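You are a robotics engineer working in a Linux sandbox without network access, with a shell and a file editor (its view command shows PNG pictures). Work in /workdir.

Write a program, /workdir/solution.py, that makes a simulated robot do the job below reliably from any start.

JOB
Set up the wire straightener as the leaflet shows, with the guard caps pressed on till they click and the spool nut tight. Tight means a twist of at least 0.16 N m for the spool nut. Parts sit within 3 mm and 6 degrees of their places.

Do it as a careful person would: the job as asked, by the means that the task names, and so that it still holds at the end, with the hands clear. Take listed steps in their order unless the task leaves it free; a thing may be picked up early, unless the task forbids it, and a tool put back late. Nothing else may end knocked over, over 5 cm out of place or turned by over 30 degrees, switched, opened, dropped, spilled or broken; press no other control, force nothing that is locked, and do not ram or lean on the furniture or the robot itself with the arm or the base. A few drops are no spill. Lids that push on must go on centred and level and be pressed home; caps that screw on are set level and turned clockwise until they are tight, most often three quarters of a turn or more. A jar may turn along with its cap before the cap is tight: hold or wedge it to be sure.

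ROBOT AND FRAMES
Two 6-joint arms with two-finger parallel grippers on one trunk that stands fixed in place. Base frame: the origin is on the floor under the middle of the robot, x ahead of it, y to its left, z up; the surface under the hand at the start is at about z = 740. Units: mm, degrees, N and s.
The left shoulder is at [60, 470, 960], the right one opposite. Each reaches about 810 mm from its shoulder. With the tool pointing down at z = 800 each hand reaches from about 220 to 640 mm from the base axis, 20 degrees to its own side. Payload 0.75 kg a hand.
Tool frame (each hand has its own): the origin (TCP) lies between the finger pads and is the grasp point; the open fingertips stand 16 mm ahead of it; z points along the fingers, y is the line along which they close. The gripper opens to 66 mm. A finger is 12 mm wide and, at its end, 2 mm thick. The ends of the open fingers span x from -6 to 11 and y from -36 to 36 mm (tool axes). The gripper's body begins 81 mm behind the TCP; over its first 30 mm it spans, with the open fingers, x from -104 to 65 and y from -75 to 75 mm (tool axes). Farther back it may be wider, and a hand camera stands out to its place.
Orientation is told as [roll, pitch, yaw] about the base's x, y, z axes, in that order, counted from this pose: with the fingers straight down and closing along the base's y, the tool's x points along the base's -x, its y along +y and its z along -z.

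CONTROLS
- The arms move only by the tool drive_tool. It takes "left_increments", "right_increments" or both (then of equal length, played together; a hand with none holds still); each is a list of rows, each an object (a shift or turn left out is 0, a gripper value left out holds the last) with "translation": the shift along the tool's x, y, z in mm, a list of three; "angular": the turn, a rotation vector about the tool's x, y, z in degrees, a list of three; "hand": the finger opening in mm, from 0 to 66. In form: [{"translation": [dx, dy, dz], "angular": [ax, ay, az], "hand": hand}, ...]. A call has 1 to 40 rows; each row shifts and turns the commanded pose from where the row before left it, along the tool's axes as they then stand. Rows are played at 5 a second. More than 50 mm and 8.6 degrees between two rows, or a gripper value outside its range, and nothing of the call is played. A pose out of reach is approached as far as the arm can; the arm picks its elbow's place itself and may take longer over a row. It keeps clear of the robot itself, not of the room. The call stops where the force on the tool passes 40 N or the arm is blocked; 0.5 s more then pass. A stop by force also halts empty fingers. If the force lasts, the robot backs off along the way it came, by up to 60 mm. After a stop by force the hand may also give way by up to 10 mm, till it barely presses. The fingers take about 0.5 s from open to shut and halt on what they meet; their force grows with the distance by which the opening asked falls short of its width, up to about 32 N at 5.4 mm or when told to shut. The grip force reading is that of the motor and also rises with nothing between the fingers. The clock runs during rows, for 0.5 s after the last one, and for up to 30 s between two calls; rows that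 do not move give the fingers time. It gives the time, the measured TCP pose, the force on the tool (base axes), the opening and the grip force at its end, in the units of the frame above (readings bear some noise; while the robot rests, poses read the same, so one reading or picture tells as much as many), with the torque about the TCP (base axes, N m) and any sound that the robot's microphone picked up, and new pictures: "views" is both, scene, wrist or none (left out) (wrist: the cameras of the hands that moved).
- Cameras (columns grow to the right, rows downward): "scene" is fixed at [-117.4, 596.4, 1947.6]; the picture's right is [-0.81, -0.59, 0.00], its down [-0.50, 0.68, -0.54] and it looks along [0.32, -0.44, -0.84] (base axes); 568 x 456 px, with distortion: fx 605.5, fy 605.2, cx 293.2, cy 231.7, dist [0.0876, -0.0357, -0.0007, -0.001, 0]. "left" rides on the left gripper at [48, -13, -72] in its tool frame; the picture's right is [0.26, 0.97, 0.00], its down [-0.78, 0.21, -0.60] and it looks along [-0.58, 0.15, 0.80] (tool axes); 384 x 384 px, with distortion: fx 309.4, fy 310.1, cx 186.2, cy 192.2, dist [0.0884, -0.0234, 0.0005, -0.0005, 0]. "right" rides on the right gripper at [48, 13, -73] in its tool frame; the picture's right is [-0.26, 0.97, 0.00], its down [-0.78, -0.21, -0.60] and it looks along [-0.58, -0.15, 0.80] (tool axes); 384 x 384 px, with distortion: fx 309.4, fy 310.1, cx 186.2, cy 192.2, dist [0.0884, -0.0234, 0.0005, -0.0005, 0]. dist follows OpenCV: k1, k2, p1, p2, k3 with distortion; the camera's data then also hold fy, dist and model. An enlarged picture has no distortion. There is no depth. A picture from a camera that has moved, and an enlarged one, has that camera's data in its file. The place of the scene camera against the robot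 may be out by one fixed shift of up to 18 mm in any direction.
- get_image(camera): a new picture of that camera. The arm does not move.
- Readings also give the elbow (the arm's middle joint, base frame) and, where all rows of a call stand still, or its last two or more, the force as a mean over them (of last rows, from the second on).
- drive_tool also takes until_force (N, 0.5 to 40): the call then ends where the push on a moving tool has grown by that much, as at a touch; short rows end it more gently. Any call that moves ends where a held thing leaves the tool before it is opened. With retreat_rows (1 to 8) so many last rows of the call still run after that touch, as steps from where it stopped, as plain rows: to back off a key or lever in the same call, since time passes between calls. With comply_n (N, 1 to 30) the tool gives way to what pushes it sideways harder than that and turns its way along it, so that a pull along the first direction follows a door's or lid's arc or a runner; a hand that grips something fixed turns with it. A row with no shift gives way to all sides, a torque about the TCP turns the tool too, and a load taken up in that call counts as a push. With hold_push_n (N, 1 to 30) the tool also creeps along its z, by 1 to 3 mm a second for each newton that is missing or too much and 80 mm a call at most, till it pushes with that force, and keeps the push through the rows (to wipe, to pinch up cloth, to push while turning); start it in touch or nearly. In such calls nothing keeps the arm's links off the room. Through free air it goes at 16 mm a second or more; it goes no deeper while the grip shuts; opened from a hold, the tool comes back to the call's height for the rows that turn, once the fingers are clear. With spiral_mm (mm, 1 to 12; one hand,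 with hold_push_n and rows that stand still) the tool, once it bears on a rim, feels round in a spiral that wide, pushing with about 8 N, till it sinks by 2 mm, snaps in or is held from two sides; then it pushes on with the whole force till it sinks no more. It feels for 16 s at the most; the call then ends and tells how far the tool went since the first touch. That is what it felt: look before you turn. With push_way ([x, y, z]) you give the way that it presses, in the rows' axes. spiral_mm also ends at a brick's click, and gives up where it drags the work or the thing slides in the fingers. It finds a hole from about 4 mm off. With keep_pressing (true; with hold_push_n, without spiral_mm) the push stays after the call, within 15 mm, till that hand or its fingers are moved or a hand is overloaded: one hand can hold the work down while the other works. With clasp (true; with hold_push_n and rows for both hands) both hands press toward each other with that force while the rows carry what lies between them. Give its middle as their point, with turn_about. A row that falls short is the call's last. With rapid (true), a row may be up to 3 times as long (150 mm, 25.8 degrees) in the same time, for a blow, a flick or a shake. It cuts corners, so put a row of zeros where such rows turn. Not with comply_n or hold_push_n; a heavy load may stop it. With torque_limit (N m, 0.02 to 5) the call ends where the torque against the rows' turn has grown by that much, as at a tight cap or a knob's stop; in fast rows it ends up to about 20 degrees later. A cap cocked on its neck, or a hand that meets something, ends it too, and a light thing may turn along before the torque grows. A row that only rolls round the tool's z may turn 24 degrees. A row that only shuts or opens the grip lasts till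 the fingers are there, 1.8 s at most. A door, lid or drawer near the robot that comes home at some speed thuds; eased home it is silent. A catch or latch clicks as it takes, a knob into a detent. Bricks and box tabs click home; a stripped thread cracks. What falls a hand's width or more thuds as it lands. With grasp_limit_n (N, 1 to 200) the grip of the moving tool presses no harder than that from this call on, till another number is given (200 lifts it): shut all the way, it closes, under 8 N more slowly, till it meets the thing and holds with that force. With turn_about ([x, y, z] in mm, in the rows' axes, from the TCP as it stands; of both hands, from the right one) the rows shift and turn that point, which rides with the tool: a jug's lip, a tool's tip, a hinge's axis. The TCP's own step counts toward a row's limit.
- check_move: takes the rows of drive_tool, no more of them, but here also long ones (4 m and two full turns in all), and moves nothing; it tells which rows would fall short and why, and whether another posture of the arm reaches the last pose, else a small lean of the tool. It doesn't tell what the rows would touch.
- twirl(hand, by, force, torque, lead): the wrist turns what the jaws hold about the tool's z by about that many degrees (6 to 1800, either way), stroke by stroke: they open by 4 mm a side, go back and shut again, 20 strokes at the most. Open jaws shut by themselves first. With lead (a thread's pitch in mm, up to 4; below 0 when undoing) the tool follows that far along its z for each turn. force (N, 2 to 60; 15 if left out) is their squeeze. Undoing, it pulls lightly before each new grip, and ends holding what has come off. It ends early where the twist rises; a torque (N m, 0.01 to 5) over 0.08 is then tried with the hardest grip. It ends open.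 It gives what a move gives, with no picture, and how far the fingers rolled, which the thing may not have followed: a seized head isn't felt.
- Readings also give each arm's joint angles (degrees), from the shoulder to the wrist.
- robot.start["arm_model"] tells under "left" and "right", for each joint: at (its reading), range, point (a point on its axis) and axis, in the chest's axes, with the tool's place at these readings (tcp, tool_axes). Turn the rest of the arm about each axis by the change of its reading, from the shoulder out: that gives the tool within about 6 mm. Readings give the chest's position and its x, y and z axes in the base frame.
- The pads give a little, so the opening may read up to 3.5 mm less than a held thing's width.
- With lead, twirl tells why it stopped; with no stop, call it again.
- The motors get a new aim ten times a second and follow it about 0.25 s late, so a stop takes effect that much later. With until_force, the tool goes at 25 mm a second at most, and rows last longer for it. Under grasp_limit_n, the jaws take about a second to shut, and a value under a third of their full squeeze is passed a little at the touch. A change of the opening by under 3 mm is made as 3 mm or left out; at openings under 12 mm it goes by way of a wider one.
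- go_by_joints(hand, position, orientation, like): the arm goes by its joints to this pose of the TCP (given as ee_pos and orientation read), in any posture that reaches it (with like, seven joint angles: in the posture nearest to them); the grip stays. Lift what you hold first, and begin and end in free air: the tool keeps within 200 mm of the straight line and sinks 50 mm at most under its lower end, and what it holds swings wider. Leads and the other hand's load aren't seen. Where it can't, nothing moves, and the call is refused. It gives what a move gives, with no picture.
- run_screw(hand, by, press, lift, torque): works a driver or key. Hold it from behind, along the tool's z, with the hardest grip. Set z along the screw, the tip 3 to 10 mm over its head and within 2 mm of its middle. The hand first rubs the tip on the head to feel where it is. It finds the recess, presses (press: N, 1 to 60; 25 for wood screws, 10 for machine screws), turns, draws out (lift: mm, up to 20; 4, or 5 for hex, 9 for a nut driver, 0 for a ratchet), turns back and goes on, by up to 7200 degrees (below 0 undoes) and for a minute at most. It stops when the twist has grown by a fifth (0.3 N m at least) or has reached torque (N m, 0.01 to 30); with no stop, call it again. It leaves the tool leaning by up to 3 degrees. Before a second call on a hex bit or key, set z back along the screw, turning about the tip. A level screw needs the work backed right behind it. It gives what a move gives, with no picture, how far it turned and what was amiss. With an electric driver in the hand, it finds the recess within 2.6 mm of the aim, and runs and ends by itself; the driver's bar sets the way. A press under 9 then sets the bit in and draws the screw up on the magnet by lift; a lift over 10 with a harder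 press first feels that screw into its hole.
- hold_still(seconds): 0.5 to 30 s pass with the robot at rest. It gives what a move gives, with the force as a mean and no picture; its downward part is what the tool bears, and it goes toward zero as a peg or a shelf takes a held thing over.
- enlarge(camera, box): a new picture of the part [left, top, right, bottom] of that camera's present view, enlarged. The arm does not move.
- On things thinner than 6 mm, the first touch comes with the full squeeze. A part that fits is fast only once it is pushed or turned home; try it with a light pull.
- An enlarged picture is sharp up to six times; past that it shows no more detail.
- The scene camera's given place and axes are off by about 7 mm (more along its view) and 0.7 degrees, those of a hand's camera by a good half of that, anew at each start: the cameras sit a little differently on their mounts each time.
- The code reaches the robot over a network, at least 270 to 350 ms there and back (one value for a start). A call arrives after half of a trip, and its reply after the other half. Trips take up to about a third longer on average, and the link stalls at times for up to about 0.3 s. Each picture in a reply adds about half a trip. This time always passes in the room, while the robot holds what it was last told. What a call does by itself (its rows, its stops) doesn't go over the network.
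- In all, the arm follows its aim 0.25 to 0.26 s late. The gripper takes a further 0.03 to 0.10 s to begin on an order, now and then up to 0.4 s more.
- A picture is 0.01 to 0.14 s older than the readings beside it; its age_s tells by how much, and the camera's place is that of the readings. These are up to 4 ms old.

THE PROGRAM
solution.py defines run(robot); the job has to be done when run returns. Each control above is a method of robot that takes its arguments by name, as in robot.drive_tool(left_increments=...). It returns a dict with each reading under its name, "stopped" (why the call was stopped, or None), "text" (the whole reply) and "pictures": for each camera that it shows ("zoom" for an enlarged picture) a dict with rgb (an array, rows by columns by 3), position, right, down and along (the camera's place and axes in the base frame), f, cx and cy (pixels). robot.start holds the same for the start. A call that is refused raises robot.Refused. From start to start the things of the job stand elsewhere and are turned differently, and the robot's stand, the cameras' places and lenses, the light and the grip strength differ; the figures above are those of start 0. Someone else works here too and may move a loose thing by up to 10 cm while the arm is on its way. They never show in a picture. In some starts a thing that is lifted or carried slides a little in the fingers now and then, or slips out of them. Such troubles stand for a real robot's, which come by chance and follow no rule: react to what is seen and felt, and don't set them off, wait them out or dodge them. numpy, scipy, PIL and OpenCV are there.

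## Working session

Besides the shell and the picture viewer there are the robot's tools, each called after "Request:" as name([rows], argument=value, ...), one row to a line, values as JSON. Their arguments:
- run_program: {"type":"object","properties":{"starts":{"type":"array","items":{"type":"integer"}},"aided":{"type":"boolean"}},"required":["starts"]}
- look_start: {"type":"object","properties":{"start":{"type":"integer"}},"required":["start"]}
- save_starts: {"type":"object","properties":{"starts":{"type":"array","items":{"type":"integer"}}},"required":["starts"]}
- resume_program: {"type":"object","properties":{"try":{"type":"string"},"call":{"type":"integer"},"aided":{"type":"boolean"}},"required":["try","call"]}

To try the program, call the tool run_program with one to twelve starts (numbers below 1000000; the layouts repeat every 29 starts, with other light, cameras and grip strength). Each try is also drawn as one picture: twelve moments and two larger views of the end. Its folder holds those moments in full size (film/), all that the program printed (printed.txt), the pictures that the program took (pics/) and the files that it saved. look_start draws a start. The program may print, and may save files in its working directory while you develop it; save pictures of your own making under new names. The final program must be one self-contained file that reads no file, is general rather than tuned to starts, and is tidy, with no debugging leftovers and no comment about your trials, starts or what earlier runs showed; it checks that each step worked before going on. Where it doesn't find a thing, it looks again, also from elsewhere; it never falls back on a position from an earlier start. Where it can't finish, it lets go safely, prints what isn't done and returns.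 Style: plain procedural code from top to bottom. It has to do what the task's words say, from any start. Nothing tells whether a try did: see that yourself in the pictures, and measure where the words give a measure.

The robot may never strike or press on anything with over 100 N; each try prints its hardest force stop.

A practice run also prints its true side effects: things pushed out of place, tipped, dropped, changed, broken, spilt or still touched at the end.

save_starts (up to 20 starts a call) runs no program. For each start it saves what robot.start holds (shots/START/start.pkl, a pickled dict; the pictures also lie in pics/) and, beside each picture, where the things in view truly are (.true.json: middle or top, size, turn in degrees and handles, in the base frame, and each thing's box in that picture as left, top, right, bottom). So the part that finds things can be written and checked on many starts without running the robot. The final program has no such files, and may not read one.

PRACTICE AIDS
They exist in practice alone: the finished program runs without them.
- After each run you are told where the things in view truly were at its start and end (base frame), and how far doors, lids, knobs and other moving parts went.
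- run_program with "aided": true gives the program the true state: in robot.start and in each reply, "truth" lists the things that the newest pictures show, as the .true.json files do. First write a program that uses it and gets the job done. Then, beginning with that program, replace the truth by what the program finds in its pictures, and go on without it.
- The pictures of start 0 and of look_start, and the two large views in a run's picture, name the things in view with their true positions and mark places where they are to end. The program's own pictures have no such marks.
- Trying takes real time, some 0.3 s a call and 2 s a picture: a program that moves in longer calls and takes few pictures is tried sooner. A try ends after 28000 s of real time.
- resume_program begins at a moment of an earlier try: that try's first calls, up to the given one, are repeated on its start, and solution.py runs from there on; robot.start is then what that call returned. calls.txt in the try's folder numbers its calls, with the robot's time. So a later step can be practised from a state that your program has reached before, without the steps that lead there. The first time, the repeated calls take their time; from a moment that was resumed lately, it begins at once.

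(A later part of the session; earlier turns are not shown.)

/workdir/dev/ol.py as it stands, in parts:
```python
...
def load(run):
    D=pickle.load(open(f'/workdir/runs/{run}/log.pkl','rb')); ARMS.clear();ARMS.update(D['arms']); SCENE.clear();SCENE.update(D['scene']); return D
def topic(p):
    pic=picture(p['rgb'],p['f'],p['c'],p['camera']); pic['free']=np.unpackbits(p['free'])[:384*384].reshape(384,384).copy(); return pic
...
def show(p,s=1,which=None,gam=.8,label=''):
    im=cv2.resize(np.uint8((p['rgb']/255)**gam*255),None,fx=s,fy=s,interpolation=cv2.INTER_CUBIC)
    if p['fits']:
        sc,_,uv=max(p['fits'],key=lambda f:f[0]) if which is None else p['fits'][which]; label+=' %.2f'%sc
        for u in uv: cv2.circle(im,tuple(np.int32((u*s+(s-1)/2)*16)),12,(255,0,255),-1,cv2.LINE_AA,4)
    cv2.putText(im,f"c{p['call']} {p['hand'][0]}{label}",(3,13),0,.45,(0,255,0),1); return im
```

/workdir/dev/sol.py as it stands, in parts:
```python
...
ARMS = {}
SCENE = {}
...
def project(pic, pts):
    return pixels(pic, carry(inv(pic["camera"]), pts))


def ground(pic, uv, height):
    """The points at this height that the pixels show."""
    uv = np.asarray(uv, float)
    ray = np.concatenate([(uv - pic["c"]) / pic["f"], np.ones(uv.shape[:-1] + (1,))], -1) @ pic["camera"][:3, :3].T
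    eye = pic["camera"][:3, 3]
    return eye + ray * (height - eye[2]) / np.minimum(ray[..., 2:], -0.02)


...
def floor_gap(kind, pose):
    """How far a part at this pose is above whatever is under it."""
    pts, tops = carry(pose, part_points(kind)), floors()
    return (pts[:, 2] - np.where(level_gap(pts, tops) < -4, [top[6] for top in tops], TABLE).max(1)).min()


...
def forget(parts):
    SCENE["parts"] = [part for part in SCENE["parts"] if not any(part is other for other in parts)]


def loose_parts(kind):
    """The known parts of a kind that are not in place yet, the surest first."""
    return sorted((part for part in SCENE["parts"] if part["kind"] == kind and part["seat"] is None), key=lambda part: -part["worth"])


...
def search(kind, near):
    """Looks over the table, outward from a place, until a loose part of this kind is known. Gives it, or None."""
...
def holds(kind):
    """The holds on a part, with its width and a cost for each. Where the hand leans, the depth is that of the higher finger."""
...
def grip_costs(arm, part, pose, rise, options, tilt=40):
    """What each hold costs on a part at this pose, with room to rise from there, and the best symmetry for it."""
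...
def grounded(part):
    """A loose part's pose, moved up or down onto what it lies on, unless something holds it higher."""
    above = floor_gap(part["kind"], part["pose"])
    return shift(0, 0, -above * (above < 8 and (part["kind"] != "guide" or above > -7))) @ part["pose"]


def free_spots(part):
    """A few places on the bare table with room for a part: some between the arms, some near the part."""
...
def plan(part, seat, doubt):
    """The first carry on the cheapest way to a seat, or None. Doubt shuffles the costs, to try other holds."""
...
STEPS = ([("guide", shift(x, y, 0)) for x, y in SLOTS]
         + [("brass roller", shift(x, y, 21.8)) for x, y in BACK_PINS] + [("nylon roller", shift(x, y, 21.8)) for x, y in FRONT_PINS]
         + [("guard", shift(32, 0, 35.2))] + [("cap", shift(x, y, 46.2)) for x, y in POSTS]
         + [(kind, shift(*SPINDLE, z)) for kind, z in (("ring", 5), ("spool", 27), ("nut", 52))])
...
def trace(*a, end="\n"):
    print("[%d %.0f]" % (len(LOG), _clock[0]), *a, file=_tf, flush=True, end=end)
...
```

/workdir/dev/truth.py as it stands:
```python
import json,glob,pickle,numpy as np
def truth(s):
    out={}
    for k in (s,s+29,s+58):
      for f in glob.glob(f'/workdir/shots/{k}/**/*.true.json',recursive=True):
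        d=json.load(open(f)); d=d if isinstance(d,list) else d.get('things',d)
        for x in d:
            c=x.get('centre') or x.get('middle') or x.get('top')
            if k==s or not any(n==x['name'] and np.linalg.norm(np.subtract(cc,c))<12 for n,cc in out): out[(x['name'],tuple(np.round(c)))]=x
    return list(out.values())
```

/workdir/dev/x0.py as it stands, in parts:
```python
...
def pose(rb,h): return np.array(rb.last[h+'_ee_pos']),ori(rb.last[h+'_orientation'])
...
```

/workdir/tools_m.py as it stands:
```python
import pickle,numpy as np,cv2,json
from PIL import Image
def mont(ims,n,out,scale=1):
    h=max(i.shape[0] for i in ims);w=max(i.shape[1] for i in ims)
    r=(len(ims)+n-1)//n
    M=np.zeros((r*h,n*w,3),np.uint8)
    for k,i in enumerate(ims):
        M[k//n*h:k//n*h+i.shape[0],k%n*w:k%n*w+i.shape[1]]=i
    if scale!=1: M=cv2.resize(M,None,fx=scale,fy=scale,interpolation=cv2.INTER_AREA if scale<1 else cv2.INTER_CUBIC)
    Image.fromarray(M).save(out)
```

View /workdir/tmp/a.png

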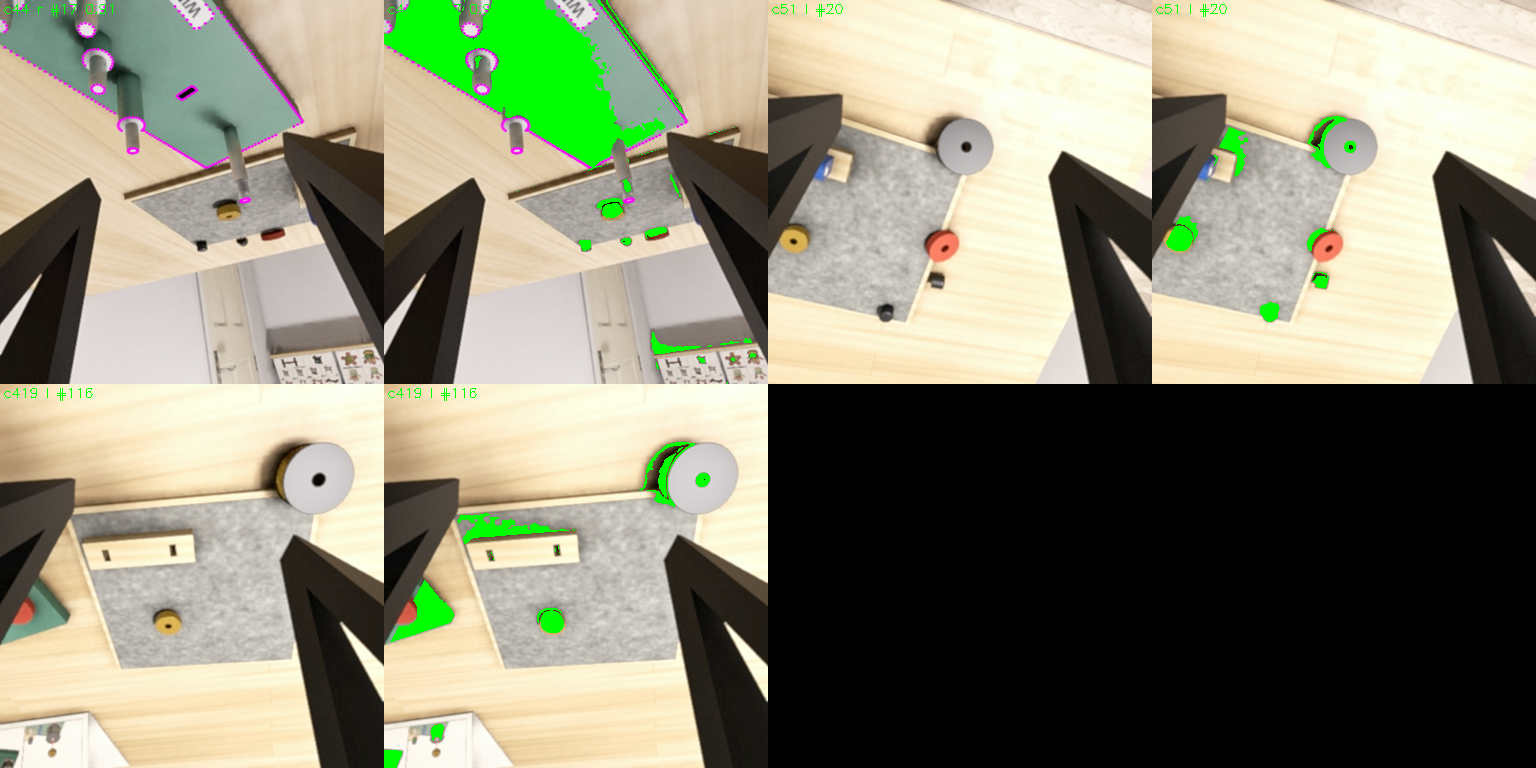

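```bash
cd /workdir && cat > tmp/t17.py <<'E'
from ol import *
D=load('019_start78'); out=[]
for i,p in enumerate(D['pics']):
    if p['f']>330 or i<110 or p['hand']!='left': continue
    pic=topic(p); uv=project(pic,np.array([371,420,763.]))
    print(i,p['call'],'cam',np.round(p['camera'][:3,3]),'centre',np.round(ground(pic,(192,192),749)[:2]),'spool uv',np.round(uv))
print(SCENE['boards'][0][:3,3])
E
./py tmp/t17.py | head -30; grep -A200 "===== ring" runs/019_start76/trace.txt | grep -v -E "feel (0.8|1.5|2.2|1.2|3) " | cut -c1-130 | head -50
```

```text
110 402 cam [410. 131. 914.] centre [546.  63.] spool uv [ 77152. -70385.]
111 409 cam [412. 132. 872.] centre [509.  81.] spool uv [ 76594. -61194.]
113 413 cam [ 369.  322. 1014.] centre [598. 302.] spool uv [ 363. -100.]
114 415 cam [ 389.  326. 1018.] centre [580. 320.] spool uv [336. -83.]
115 417 cam [ 519.  318. 1016.] centre [710. 326.] spool uv [ 452. -519.]
116 419 cam [ 264.  335. 1023.] centre [460. 304.] spool uv [311.  95.]
117 421 cam [ 394.  194. 1019.] centre [577. 134.] spool uv [ 614. -297.]
118 423 cam [ 397.  449. 1023.] centre [585. 513.] spool uv [ 150. -109.]
119 425 cam [ 486.  204. 1019.] centre [673. 163.] spool uv [ 695. -595.]
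120 427 cam [ 275.  210. 1021.] centre [451. 116.] spool uv [560. -88.]
121 429 cam [ 522.  451. 1017.] centre [702. 512.] spool uv [ 216. -542.]
122 431 cam [ 268.  446. 1023.] centre [453. 511.] spool uv [118.  98.]
135 457 cam [301. 354. 963.] centre [624. 316.] spool uv [363. -59.]
136 459 cam [428. 346. 960.] centre [749. 325.] spool uv [ 726. -921.]
137 461 cam [178. 378. 965.] centre [509. 292.] spool uv [312. 108.]
138 463 cam [320. 252. 959.] centre [610. 125.] spool uv [ 879. -374.]
139 465 cam [302. 446. 966.] centre [637. 524.] spool uv [139. -90.]
140 467 cam [438. 230. 959.] centre [743. 136.] spool uv [ 17612. -19821.]
141 469 cam [209. 277. 966.] centre [493.  87.] spool uv [663. -58.]
142 471 cam [428. 447. 959.] centre [737. 519.] spool uv [ 217. -916.]
143 473 cam [173. 445. 965.] centre [499. 525.] spool uv [116. 101.]
[493.38 305.1  749.  ]
[342 628] ===== ring [-125.    0.    5.]
[344 635] examine 107 ring 1.21 [-4.7 -0.1  2.8] 1 gap -2.8
[344 635] plan left 13.9 tilt 35 > 36 lift 10 seat
[347 642] take [-0.1 -0.   0.6] [348 643] width -1.0
[351 650] held 108 0.91 [-0.2  0.2  0.8] [-0.   0.1  0. ]
[352 650] base 109 0.97 31 [ 0.3 -0.4 -1.2 -0.2 -0.1 -0.2]
[356 656] ready [-1.5  0.9 -1.9]
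[357 657] feel 0 [-1.9 -0.7 -3.3] [-10.   10.5   3.6]
[358 660] down [ 2.6 -3.2  8.7] [-5.1  5.5  5.7]
[359 662] feel 0 [  0.2   0.6 -38.6] [ 19.3 -21.1  -9.9]
[360 663] down [0.2 0.1 2. ] [-13.9  14.1   4.3]
[364 667] base 110 0.78 42 [ 0.2 -2.3 -2.  -0.1 -0.1  0.6]
[366 669] placed 111 0.16 [-0.4 -0.1  9.3  0.4  0.4  0. ]
[369 681] examine 112 ring 0.99 [-0.6  4.1 -1.2] 1 gap -0.1
[369 681] plan right 10.4 tilt 18 > 18 lift 10 seat
[372 688] take [-0.7  1.2  1.2] [373 689] width -1.0
[376 693] held 113 0.87 [ 1.  -0.1  0.2] [ 0.3 -0.1 -0.1]
[377 693] base 114 0.48 17 [-0.1  2.4 -0.9 -0.  -0.   0.5]
[379 697] spot 477 -82 [156.  48.] [np.float64(0.38), np.float64(0.17), np.float64(0.57), np.float64(0.16), np.float64(0.25), np.f
[381 701] spot 551 -48 [352.  99.] [np.float64(0.14), np.float64(0.16)]
[383 704] spot 601 -21 [333. 112.] [np.float64(0.16), np.float64(0.18)]
[385 708] spot 428 -76 [247.  66.] [np.float64(0.17), np.float64(0.17), np.float64(0.2), np.float64(0.17), np.float64(0.19), np.fl
[387 713] spot 448 -84 [227.  88.] [np.float64(0.24), np.float64(0.29), np.float64(0.17), np.float64(0.38), np.float64(0.22), np.f
[389 717] spot 452 -82 [221.  87.] [np.float64(0.2), np.float64(0.17), np.float64(0.31), np.float64(0.44), np.float64(0.44), np.fl
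[391 722] spot 602 -1 [314.  91.] [np.float64(0.23), np.float64(0.22)]
[393 725] spot 609 14 [291.  89.] [np.float64(0.22), np.float64(0.24), np.float64(0.23), np.float64(0.21), np.float64(0.21), np.fl
[395 729] spot 621 -10 [290. 117.] [np.float64(0.16), np.float64(0.16), np.float64(0.17), np.float64(0.16), np.float64(0.17), np.f
[397 734] spot 487 -30 [114.  48.] [np.float64(0.14), np.float64(0.43), np.float64(0.26), np.float64(0.13), np.float64(0.14), np.f
[399 738] spot 559 -32 [310.  92.] [np.float64(0.2), np.float64(0.2)]
[401 742] spot 586 -25 [275. 105.] [np.float64(0.18), np.float64(0.16), np.float64(0.18), np.float64(0.17), np.float64(0.17), np.f
[403 747] spot 440 -89 [251.  87.] [np.float64(0.31), np.float64(0.27), np.float64(0.32), np.float64(0.52), np.float64(0.52), np.f
[405 751] spot 449 -84 [229.  87.] [np.float64(0.23), np.float64(0.28), np.float64(0.18), np.float64(0.41), np.float64(0.23), np.f
[407 755] spot 404 -154 [56. 11.] [np.float64(0.19), np.float64(0.17), np.float64(0.4), np.float64(0.2), np.float64(0.48), np.floa
[408 760] put aside 1.826073566098418
[410 764] held 130 0.89 [ 0.1  0.  -0. ] [ 0.   0.1 -0. ]
[412 767] set down [-0.3 -0.2 -1.5]
[416 774] examine 131 ring 1.24 [ 0.  -0.2 -0.5] 1 gap -2.4
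[416 774] plan right 12.0 tilt 17 > 18 lift 10 seat
[421 782] take [0.7 0.4 1. ] [422 784] width -1.5
[425 789] held 132 0.87 [-0.2 -0.1 -0.7] [ 0.6 -0.7 -0.2]
[426 789] base 133 0.41 15 [ 0.5  2.4 -1.  -0.  -0.   0.4]
[428 793] spot 464 -79 [188.  54.] [np.float64(0.17), np.float64(0.15), np.float64(0.2), np.float64(0.21), np.float64(0.25), np.fl
[430 797] spot 422 -144 [60. 11.] [np.float64(0.26), np.float64(0.17), np.float64(0.45), np.float64(0.23), np.float64(0.47), np.fl
[432 801] spot 433 -93 [267.  87.] [np.float64(0.2), np.float64(0.31), np.float64(0.31), np.float64(0.54), np.float64(0.54), np.fl
[434 806] spot 416 -86 [241.  55.] [np.float64(0.17), np.float64(0.19), np.float64(0.19), np.float64(0.17), np.float64(0.21), np.f
[436 810] spot 444 -86 [240.  87.] [np.float64(0.26), np.float64(0.19), np.float64(0.18), np.float64(0.22), np.float64(0.37), np.f
[438 813] spot 449 -84 [224.  87.] [np.float64(0.2), np.float64(0.3), np.float64(0.18), np.float64(0.44), np.float64(0.22), np.flo
[440 819] spot 603 0 [315.  91.] [np.float64(0.22), np.float64(0.22)]
[442 822] spot 609 12 [288.  89.] [np.float64(0.21), np.float64(0.21), np.float64(0.25), np.float64(0.2), np.float64(0.2), np.floa
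[444 826] spot 609 13 [286.  89.] [np.float64(0.21), np.float64(0.22), np.float64(0.25), np.float64(0.22), np.float64(0.22), np.fl
```

```bash
cd /workdir && cat > tmp/t18.py <<'E'
from ol import *
D=load('019_start78'); out=[show(D['pics'][i],1,label=' #%d'%i) for i in (122,137,143)]
D=load('019_start76'); out+=[show(D['pics'][i],1,label=' #%d'%i) for i in (109,110,111,112,114,116)]
mont(out,3,'tmp/a.png')
E
./py tmp/t18.py;  grep -A300 "===== ring" runs/019_start76/trace.txt | grep -v -E "feel (0.8|1.5|2.2|1.2|3) |spot" | cut -c1-130 | tail -n +27 | head -70
```

```text
[457 856] put aside 2.2426621238525724
[459 860] held 149 0.89 [ 0.1 -0.  -0. ] [-0.3  0.1  0.1]
[461 863] set down [-0.1  1.5 -1.3]
[465 870] examine 150 ring 1.29 [-0.3 -0.3 -0.9] 1 gap -2.5
[465 870] plan right 9.9 tilt 17 > 18 lift 10 seat
[468 876] take [-0.8 -1.1 -0.4] [469 878] width -1.8
[472 883] held 151 0.90 [ 0.5 -0.1 -0.7] [ 0.2 -0.2 -0.1]
[473 883] base 152 0.81 31 [ 1.1 -1.3 -0.4 -0.1  0.1  0.6]
[477 889] ready [-0.9 -0.7 -0.7]
[478 890] feel 0 [ 0.   0.3 -2.9] [1.1 1.5 5. ]
[479 892] feel 0 [ 0.5  0.6 -3. ] [9.  8.5 4.6]
[488 912] ready [ 0.  -0.1  0.6]
[489 914] feel 0 [-0.5 -0.2 -2.8] [-11.8 -11.3   5.2]
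[490 915] feel 0 [-0.1  0.2 -2.9] [0.4 1.1 7.9]
[495 931] down [5.  3.9 9.1] [6.9 7.3 5.8]
[496 933] STOPPED drive_tool stopped in row 8 (right hand): the held thing left the tool; the commanded pose is now the
[497 935] down [-4.1  2.8  8. ] [-23.5 -20.3   5.6]
[498 937] STOPPED drive_tool stopped in row 7 (right hand): the force on the tool passed its limit at 40 N (the reading
[498 937] UNWORKABLE [42. 57. 52.  2. 55.  1.] [-4.92]
[503 941] scan 154 ring ring [648.  12. 743.] 0 1.23
[503 941] NO PLAN
[507 955] scan 156 ring ring [651.   9. 741.] 0 1.22
[507 955] NO PLAN
[510 963] scan 158 ring ring [651.   9. 740.] 0 1.21
[510 963] NO PLAN
[513 970] scan 160 ring ring [651.   9. 741.] 0 1.21
[513 970] FAILED
[515 977] END ['ring not fitted', 'spool not fitted', 'nut not fitted', 'spool nut not tight']
[515 977] real 1528
```

View /workdir/tmp/a.png

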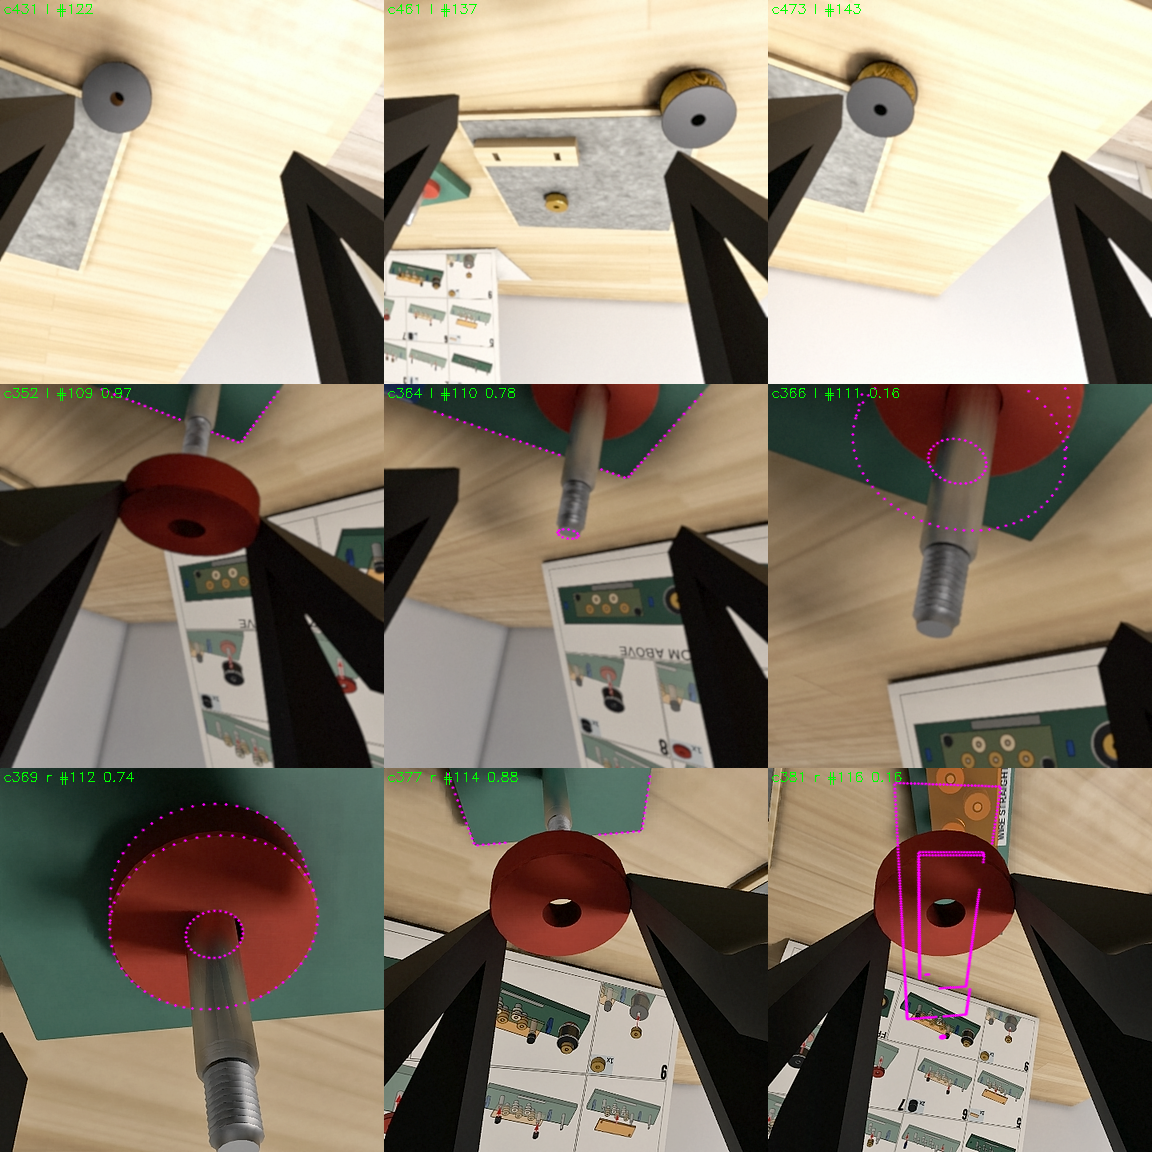

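```bash
cd /workdir && cat > tmp/t19.py <<'E'
import glob,re
for r in sorted(glob.glob('runs/01[89]*')):
    L=open(r+'/trace.txt').read().split('\n'); kind=None
    for i,l in enumerate(L):
        if '=====' in l: kind=l.split('===== ')[1][:5]
        m=re.search(r'base (\d+) ([\d.]+) (\d+) (.*)',l)
        if m and 'held' in L[i-1] and 0<int(m[3])<=50:
            n=0; last=''; tries=0
            for k in L[i+1:]:
                if 'feel' in k: n+=1
                if 'ready' in k: tries+=1
                if 'down' in k or 'press' in k: last=k.split('] ',1)[1][:24]
                if 'base' in k or '=====' in k: nb=k.split('] ',1)[1][:60]; break
            print(r[5:],kind,m[1],m[2],m[3],m[4].replace('  ',' ')[:36],'| feels',n,last,'|',nb.replace('  ',' '))
E
python tmp/t19.py
```

```text
018_start58 guide 55 0.96 43 [ 0.2 1.  0.8 0.1 -0.2 0. ] | feels 5 down [-0.5  0.3  0.6] [- | base 56 0.95 52 [ 0.4 1.  0.6 0.1 -0.1 -0.1]
018_start58 guard 86 0.93 27 [-0.  0.  0.4 -0.1 -0.1 0.2] | feels 1 down [0.1 0.2 2. ] [-2.  | base 87 0.81 155 [ 1.6 -0.2 -0.8 0.6 -0.1 0.1]
018_start59 spool 119 0.60 39 [-0.4 -2.1 -0.3 0.5 -0.3 -0.2] | feels 3 down [0.7 1.7 1.3] [3.   | base 120 0.82 88 [ 0.9 -1.6 0.3 0.7 -0.5 -0.5]
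018_start59 nut [ 126 0.68 44 [-1. -0.7 0.3 -0.4 0.4 -0.1] | feels 1  | base 127 0.80 54 [-0.2 -0.4 -1. -0.3 0.3 0.4]
018_start60 guide 52 0.94 46 [-1. -1. -0.8 0.2 0.3 0.3] | feels 2 down [ 0.7 -0.3  0.9] [  | base 53 0.93 72 [ 0. -0. -0. -0.3 -0. -0.2]
018_start60 guard 85 0.95 11 [-0.4 0.2 0.6 0.2 -0.1 -0.1] | feels 2 down [-0.7  0.1  0.9] [  | base 86 0.82 222 [ 0.5 -0.1 -0.2 0.6 -0.1 -0. ]
018_start60 ring  100 0.85 28 [-0.3 0.6 -0.7 -0.2 0.1 -0. ] | feels 1 down [0.5 0.2 0.4] [ 1.6 | base 101 0.70 68 [-0.8 -0.2 -0.4 -0.1 0.1 -0.1]
018_start60 spool 105 0.87 33 [-0.3 1.4 -0.1 -0.  0.1 0.1] | feels 1 down [ 0.2 -0.2 -0.1] [  | base 106 0.83 61 [-0.5 -0.4 0.2 0.1 -0.1 -0.1]
018_start60 nut [ 110 0.97 39 [-0.1 0.7 -0.6 -0.1 0.2 0.3] | feels 4  | base 111 0.94 74 [-0.2 1.3 -0.5 -0.2 0.3 0.3]
018_start63 brass 78 0.94 32 [ 0. -1.3 1.2 -0.2 -0.1 0.2] | feels 2 down [-0.   0.5  2. ] [1 | base 79 0.92 113 [-0.2 -0.  0.2 0.1 0.1 0.1]
018_start63 guard 93 0.61 17 [ 0.4 2.1 0.2 -0.1 -0. -0.7] | feels 1 down [ 0.2 -0.4  0.6] [2 | base 94 0.75 153 [ 0.  0.2 0. -0.1 0.1 -0.1]
018_start63 ring  106 0.82 39 [-0.1 -1.2 0.3 -0.7 -0.1 0. ] | feels 4 down [0.5 0.4 2.3] [-3.4 | base 107 0.96 57 [-0.2 -0.3 -0.9 -1.1 -0.3 0.1]
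018_start63 nut [ 120 0.94 11 [ 0.5 0.  0.8 0.3 0.1 -0.1] | feels 2  | base 121 0.00 0 [ 0. -0.  0.5 0.3 0.1 0. ]
018_start65 guard 87 0.94 36 [ 0.5 0.3 0.5 -0. -0.1 -0.1] | feels 1 down [-0.1  1.   0.9] [- | base 88 0.89 208 [-0.4 0.1 0. -0.1 -0.3 -0. ]
018_start68 guard 91 0.95 11 [ 0.3 -0.  0.4 0. -0.1 0. ] | feels 1 down [0.4 0.1 0.6] [1.8  | base 92 0.79 206 [-0.  0.3 0.4 -0.3 -0.2 0.1]
018_start69 guide 48 0.87 46 [-0.2 0.4 0.8 -0.1 -0.1 -0. ] | feels 3 down [ 0.1 -0.2  2.6] [- | base 49 0.80 58 [-0. -0.5 -1. -0.1 0. -0.1]
018_start69 guide 58 0.89 45 [-0.3 0.9 1. -0. -0.4 -0.1] | feels 4 down [1.9 0.3 1.2] [ 0.3 | base 59 0.80 56 [-0.5 0.8 -0.7 -0.1 -0.3 -0.1]
018_start69 ring  107 0.93 47 [ 1.1 1.2 0.2 0.5 -0.1 -0.1] | feels 1 down [-0.2  0.5  1.3] [  | base 108 0.68 57 [-0.9 -1.2 0.1 -0.1 -0.  0. ]
018_start70 guide 59 0.93 34 [-0.2 -0.5 0.4 0.2 -0.3 0.3] | feels 3 down [0.2 0.3 1. ] [-6.2 | base 60 0.93 52 [ 0.1 -0.4 -0.5 0.3 -0.2 0.1]
018_start70 ring  100 0.96 28 [-1.1 1.1 0.4 -0.1 0.1 -0.1] | feels 2 down [-1.4  0.4  0.7] [- | base 101 0.95 38 [-0.2 1.5 0. -0.1 0.2 -0.3]
018_start70 nut [ 110 0.79 9 [-0.3 1.2 0.3 -0.1 0. -0.5] | feels 1  | base 111 0.00 0 [ 0.  0.  0.4 -0.1 0.1 -0. ]
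018_start73 guard 94 0.92 33 [ 0.3 0.3 0.6 0.1 -0.1 0.2] | feels 2 down [0.2 0.  0.6] [0.6  | base 95 0.87 229 [-0.3 0.1 0.1 -0.1 -0.1 0. ]
018_start73 nut [ 117 0.97 37 [ 0. -0. -0.1 0.2 0.1 -0.3] | feels 3  | base 118 0.97 43 [-0.  0.2 -0.4 0.1 -0. -0.1]
018_start74 nylon 89 0.66 48 [-0.5 -0.2 1.9 -0.5 -0. -0.3] | feels 1 down [-0.2 -0.8 -1.5] [- | base 90 0.67 21 [-0.2 -0. -1.6 0.1 0.1 -0.4]
018_start74 guard 99 0.77 9 [-1.7 0.4 1.6 -0.1 -0.1 -0.2] | feels 2 down [0.4 0.3 1.5] [3.3  | base 100 0.90 240 [-0.9 0.3 -0.2 -0.5 -0.2 0.1]
019_start104 spool 138 0.96 19 [ 1. -1.6 -0.5 -0.1 -0.1 0.2] | feels 1 down [ 0.6 -0.1  1.4] [  | base 139 0.94 18 [ 1.2 -0.9 -0.3 -0.2 -0. -0.1]
019_start104 nut [ 143 0.88 17 [ 0.4 -2.6 0. -0.2 -0.  0.3] | feels 10  | base 144 0.99 15 [ 0. -0.9 -0.6 -0.1 -0.1 0.1]
019_start76 ring  109 0.97 31 [ 0.3 -0.4 -1.2 -0.2 -0.1 -0.2] | feels 2 down [0.2 0.1 2. ] [-13. | base 110 0.78 42 [ 0.2 -2.3 -2. -0.1 -0.1 0.6]
019_start76 ring  114 0.48 17 [-0.1 2.4 -0.9 -0. -0.  0.5] | feels 0 set down [-0.3 -0.2 -1.5 | base 133 0.41 15 [ 0.5 2.4 -1. -0. -0.  0.4]
019_start76 ring  133 0.41 15 [ 0.5 2.4 -1. -0. -0.  0.4] | feels 0 set down [-0.1  1.5 -1.3 | base 152 0.81 31 [ 1.1 -1.3 -0.4 -0.1 0.1 0.6]
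019_start76 ring  152 0.81 31 [ 1.1 -1.3 -0.4 -0.1 0.1 0.6] | feels 14 down [-4.1  2.8  8. ] [- | base 152 0.81 31 [ 1.1 -1.3 -0.4 -0.1 0.1 0.6]
019_start77 nylon 85 0.72 39 [ 0.2 0.9 2.2 -0.4 0.1 -0.2] | feels 2 down [-0.3 -0.2  1.4] [- | base 86 0.73 21 [-0.2 -0.3 0.5 -0.4 0.1 -0.2]
019_start78 guide 51 0.87 48 [ 0.1 -0.8 0.4 -0.2 -0.1 -0.2] | feels 1 down [ 0.5 -0.1  0.5] [  | base 52 0.80 54 [-0.1 0.2 -0.7 -0.2 0.1 0.1]
019_start78 guide 61 0.88 48 [ 0.8 -0.4 -0.5 -0.4 -0.4 -0.3] | feels 2 down [0.7 0.2 1.3] [-4.6 | base 62 0.79 56 [ 0.1 0. -0.6 -0.1 0.1 0.1]
019_start78 guard 91 0.96 37 [ 0.5 0.  0.3 -0. -0.2 0.1] | feels 2 down [0.2 0.6 2.3] [1.7  | base 92 0.86 195 [ 0.4 -0.6 0.1 0.6 -0.  0. ]
019_start80 guide 62 0.94 43 [-0.  0.8 1.1 -0.  0.2 -0.1] | feels 2 down [0.5 0.7 0.4] [-6.4 | base 63 0.91 65 [-0.5 0.2 0.9 -0.4 0.1 -0.3]
019_start80 guard 92 0.97 12 [-0.  0.2 0.3 -0. -0.2 -0.1] | feels 1 down [-0.4  0.3 -0. ] [1 | base 93 0.78 201 [-0.5 0. -0.6 0.6 -0.1 -0.1]
019_start80 cap [ 103 0.70 40 [-0.4 -0.7 -0.1 -0.4 -0.1 -0.1] | feels 1 press 12 [ 0.   0.7 -3.3 | ===== ring [-125.  0.  5.]
019_start80 spool 111 0.79 50 [ 0.2 1.7 -1.2 -0.2 0.3 0.3] | feels 3 down [ 0.1 -0.6  0.9] [- | base 112 0.72 79 [-0.3 -0.5 -0.4 0.2 0.1 -0.1]
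019_start82 guide 51 0.96 34 [-0.1 -0.9 0.2 -0.1 0.1 0. ] | feels 1 down [-0.7  0.1  0.5] [- | base 52 0.88 62 [-0.5 -1. -0.3 -0.2 0.1 -0.1]
019_start82 guide 62 0.96 29 [-0. -0.5 0.5 -0.4 0.1 0.1] | feels 3 down [ 0.2 -0.3  1.7] [  | base 63 0.89 60 [-0. -0.4 0.2 -0.7 0.1 -0. ]
019_start82 guard 103 0.96 13 [ 0.2 0.6 0.3 0.1 0.1 -0.1] | feels 2 down [-0.1 -0.2  0.7] [- | base 104 0.83 222 [-0.3 0.5 -0.2 0.8 0. -0.2]
019_start83 guard 87 0.48 16 [ 1.3 1.8 0.1 -0.3 -0.3 0.1] | feels 3 down [-0.5 -0.4  2.1] [1 | base 88 0.69 166 [ 1.7 0.6 -0.8 -0.2 0.1 -0.1]
019_start83 ring  101 0.96 48 [ 0.  1.9 -2.5 0.4 0.2 -0.4] | feels 6 down [1.1 0.7 1.6] [ 7.9 | base 102 0.86 56 [ 0.4 -1.9 -1.2 0.1 -0.1 0.3]
019_start83 spool 106 0.95 21 [ 0.4 -0.5 0.6 -0.2 -0.1 -0. ] | feels 3 down [-0.2  0.7  1.9] [- | base 107 0.90 31 [ 0.9 -0.8 1.1 -0.2 0.  0.1]
019_start83 nut [ 111 0.89 26 [ 0.8 -0.7 0.7 -0.1 0.  0.1] | feels 3  | base 112 0.98 13 [ 0.9 -0.6 0.6 -0.2 -0.1 0.1]
019_start85 guide 61 0.64 32 [-0.5 0.2 0.2 0.4 -0.1 -0.1] | feels 3 down [0.2 0.1 0.9] [  5. | base 62 0.84 44 [-2.2 1.7 3.5 0.3 -0.5 -0.2]
```

```bash
cd /workdir && cat > tmp/t20.py <<'E'
from ol import *
D=load('019_start64'); p=D['pics'][77]; pose=max(p['fits'],key=lambda f:f[0])[1]
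part={'kind':'guide','pose':pose,'seat':None,'worth':1}
forget(loose_parts('guide')); SCENE['parts']+=[part,{'kind':'guide','pose':SCENE['base']@STEPS[1][1],'seat':STEPS[1][1],'worth':1}]
print(pose.round(2),SCENE['base'].round(2),floor_gap('guide',pose))
o=holds('guide'); seat=STEPS[0][1]
tilts=np.tile(np.repeat(np.arange(-180,180,6),4),2)
def desc(c): return sorted({(int(k//240),int(tilts[k])) for k in np.flatnonzero(np.isfinite(c))})
for a in ARMS.values():
    print(a['hand'],'pick',desc(grip_costs(a,part,grounded(part),30,o)[0]))
    print(a['hand'],'seat',desc(grip_costs(a,part,SCENE['base']@seat,26,o,32)[0]))
print(np.round(free_spots(part)))
print(plan(part,seat,0) is not None)
E
./py tmp/t20.py
```

```text
[[  0.02   0.87  -0.5  418.12]
 [  0.02  -0.5   -0.87  38.21]
 [ -1.     0.01  -0.03 742.78]
 [  0.     0.     0.     1.  ]] [[ -0.38   0.93  -0.   506.73]
 [ -0.93  -0.38   0.01  -0.91]
 [  0.01   0.     1.   756.33]
 [  0.     0.     0.     1.  ]] -2.076672537941022
left pick [(1, -132), (1, -126), (1, -120), (1, -114), (1, -108), (1, -102), (1, -96), (1, -90), (1, -84), (1, -78), (1, 84), (1, 90), (1, 96), (1, 102), (1, 108), (1, 114), (1, 120), (1, 126), (1, 132), (1, 138), (1, 144)]
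left seat [(0, -54), (0, -48), (0, -42), (0, -36), (0, -30), (0, -24), (0, -18), (0, -12), (0, 18), (0, 24), (0, 30), (0, 36), (0, 42), (0, 48), (0, 54)]
right pick [(1, -84), (1, -78), (1, -72), (1, -66), (1, -60), (1, -54), (1, 60)]
right seat []
[[ 438.   48.  740.]
 [ 438.  112.  740.]
 [ 598.  -16.  740.]
 [ 438.  176.  740.]
 [ 438. -224.  740.]
 [ 438. -288.  740.]
 [ 438.  336.  740.]
 [ 534.  464.  740.]]
False
```

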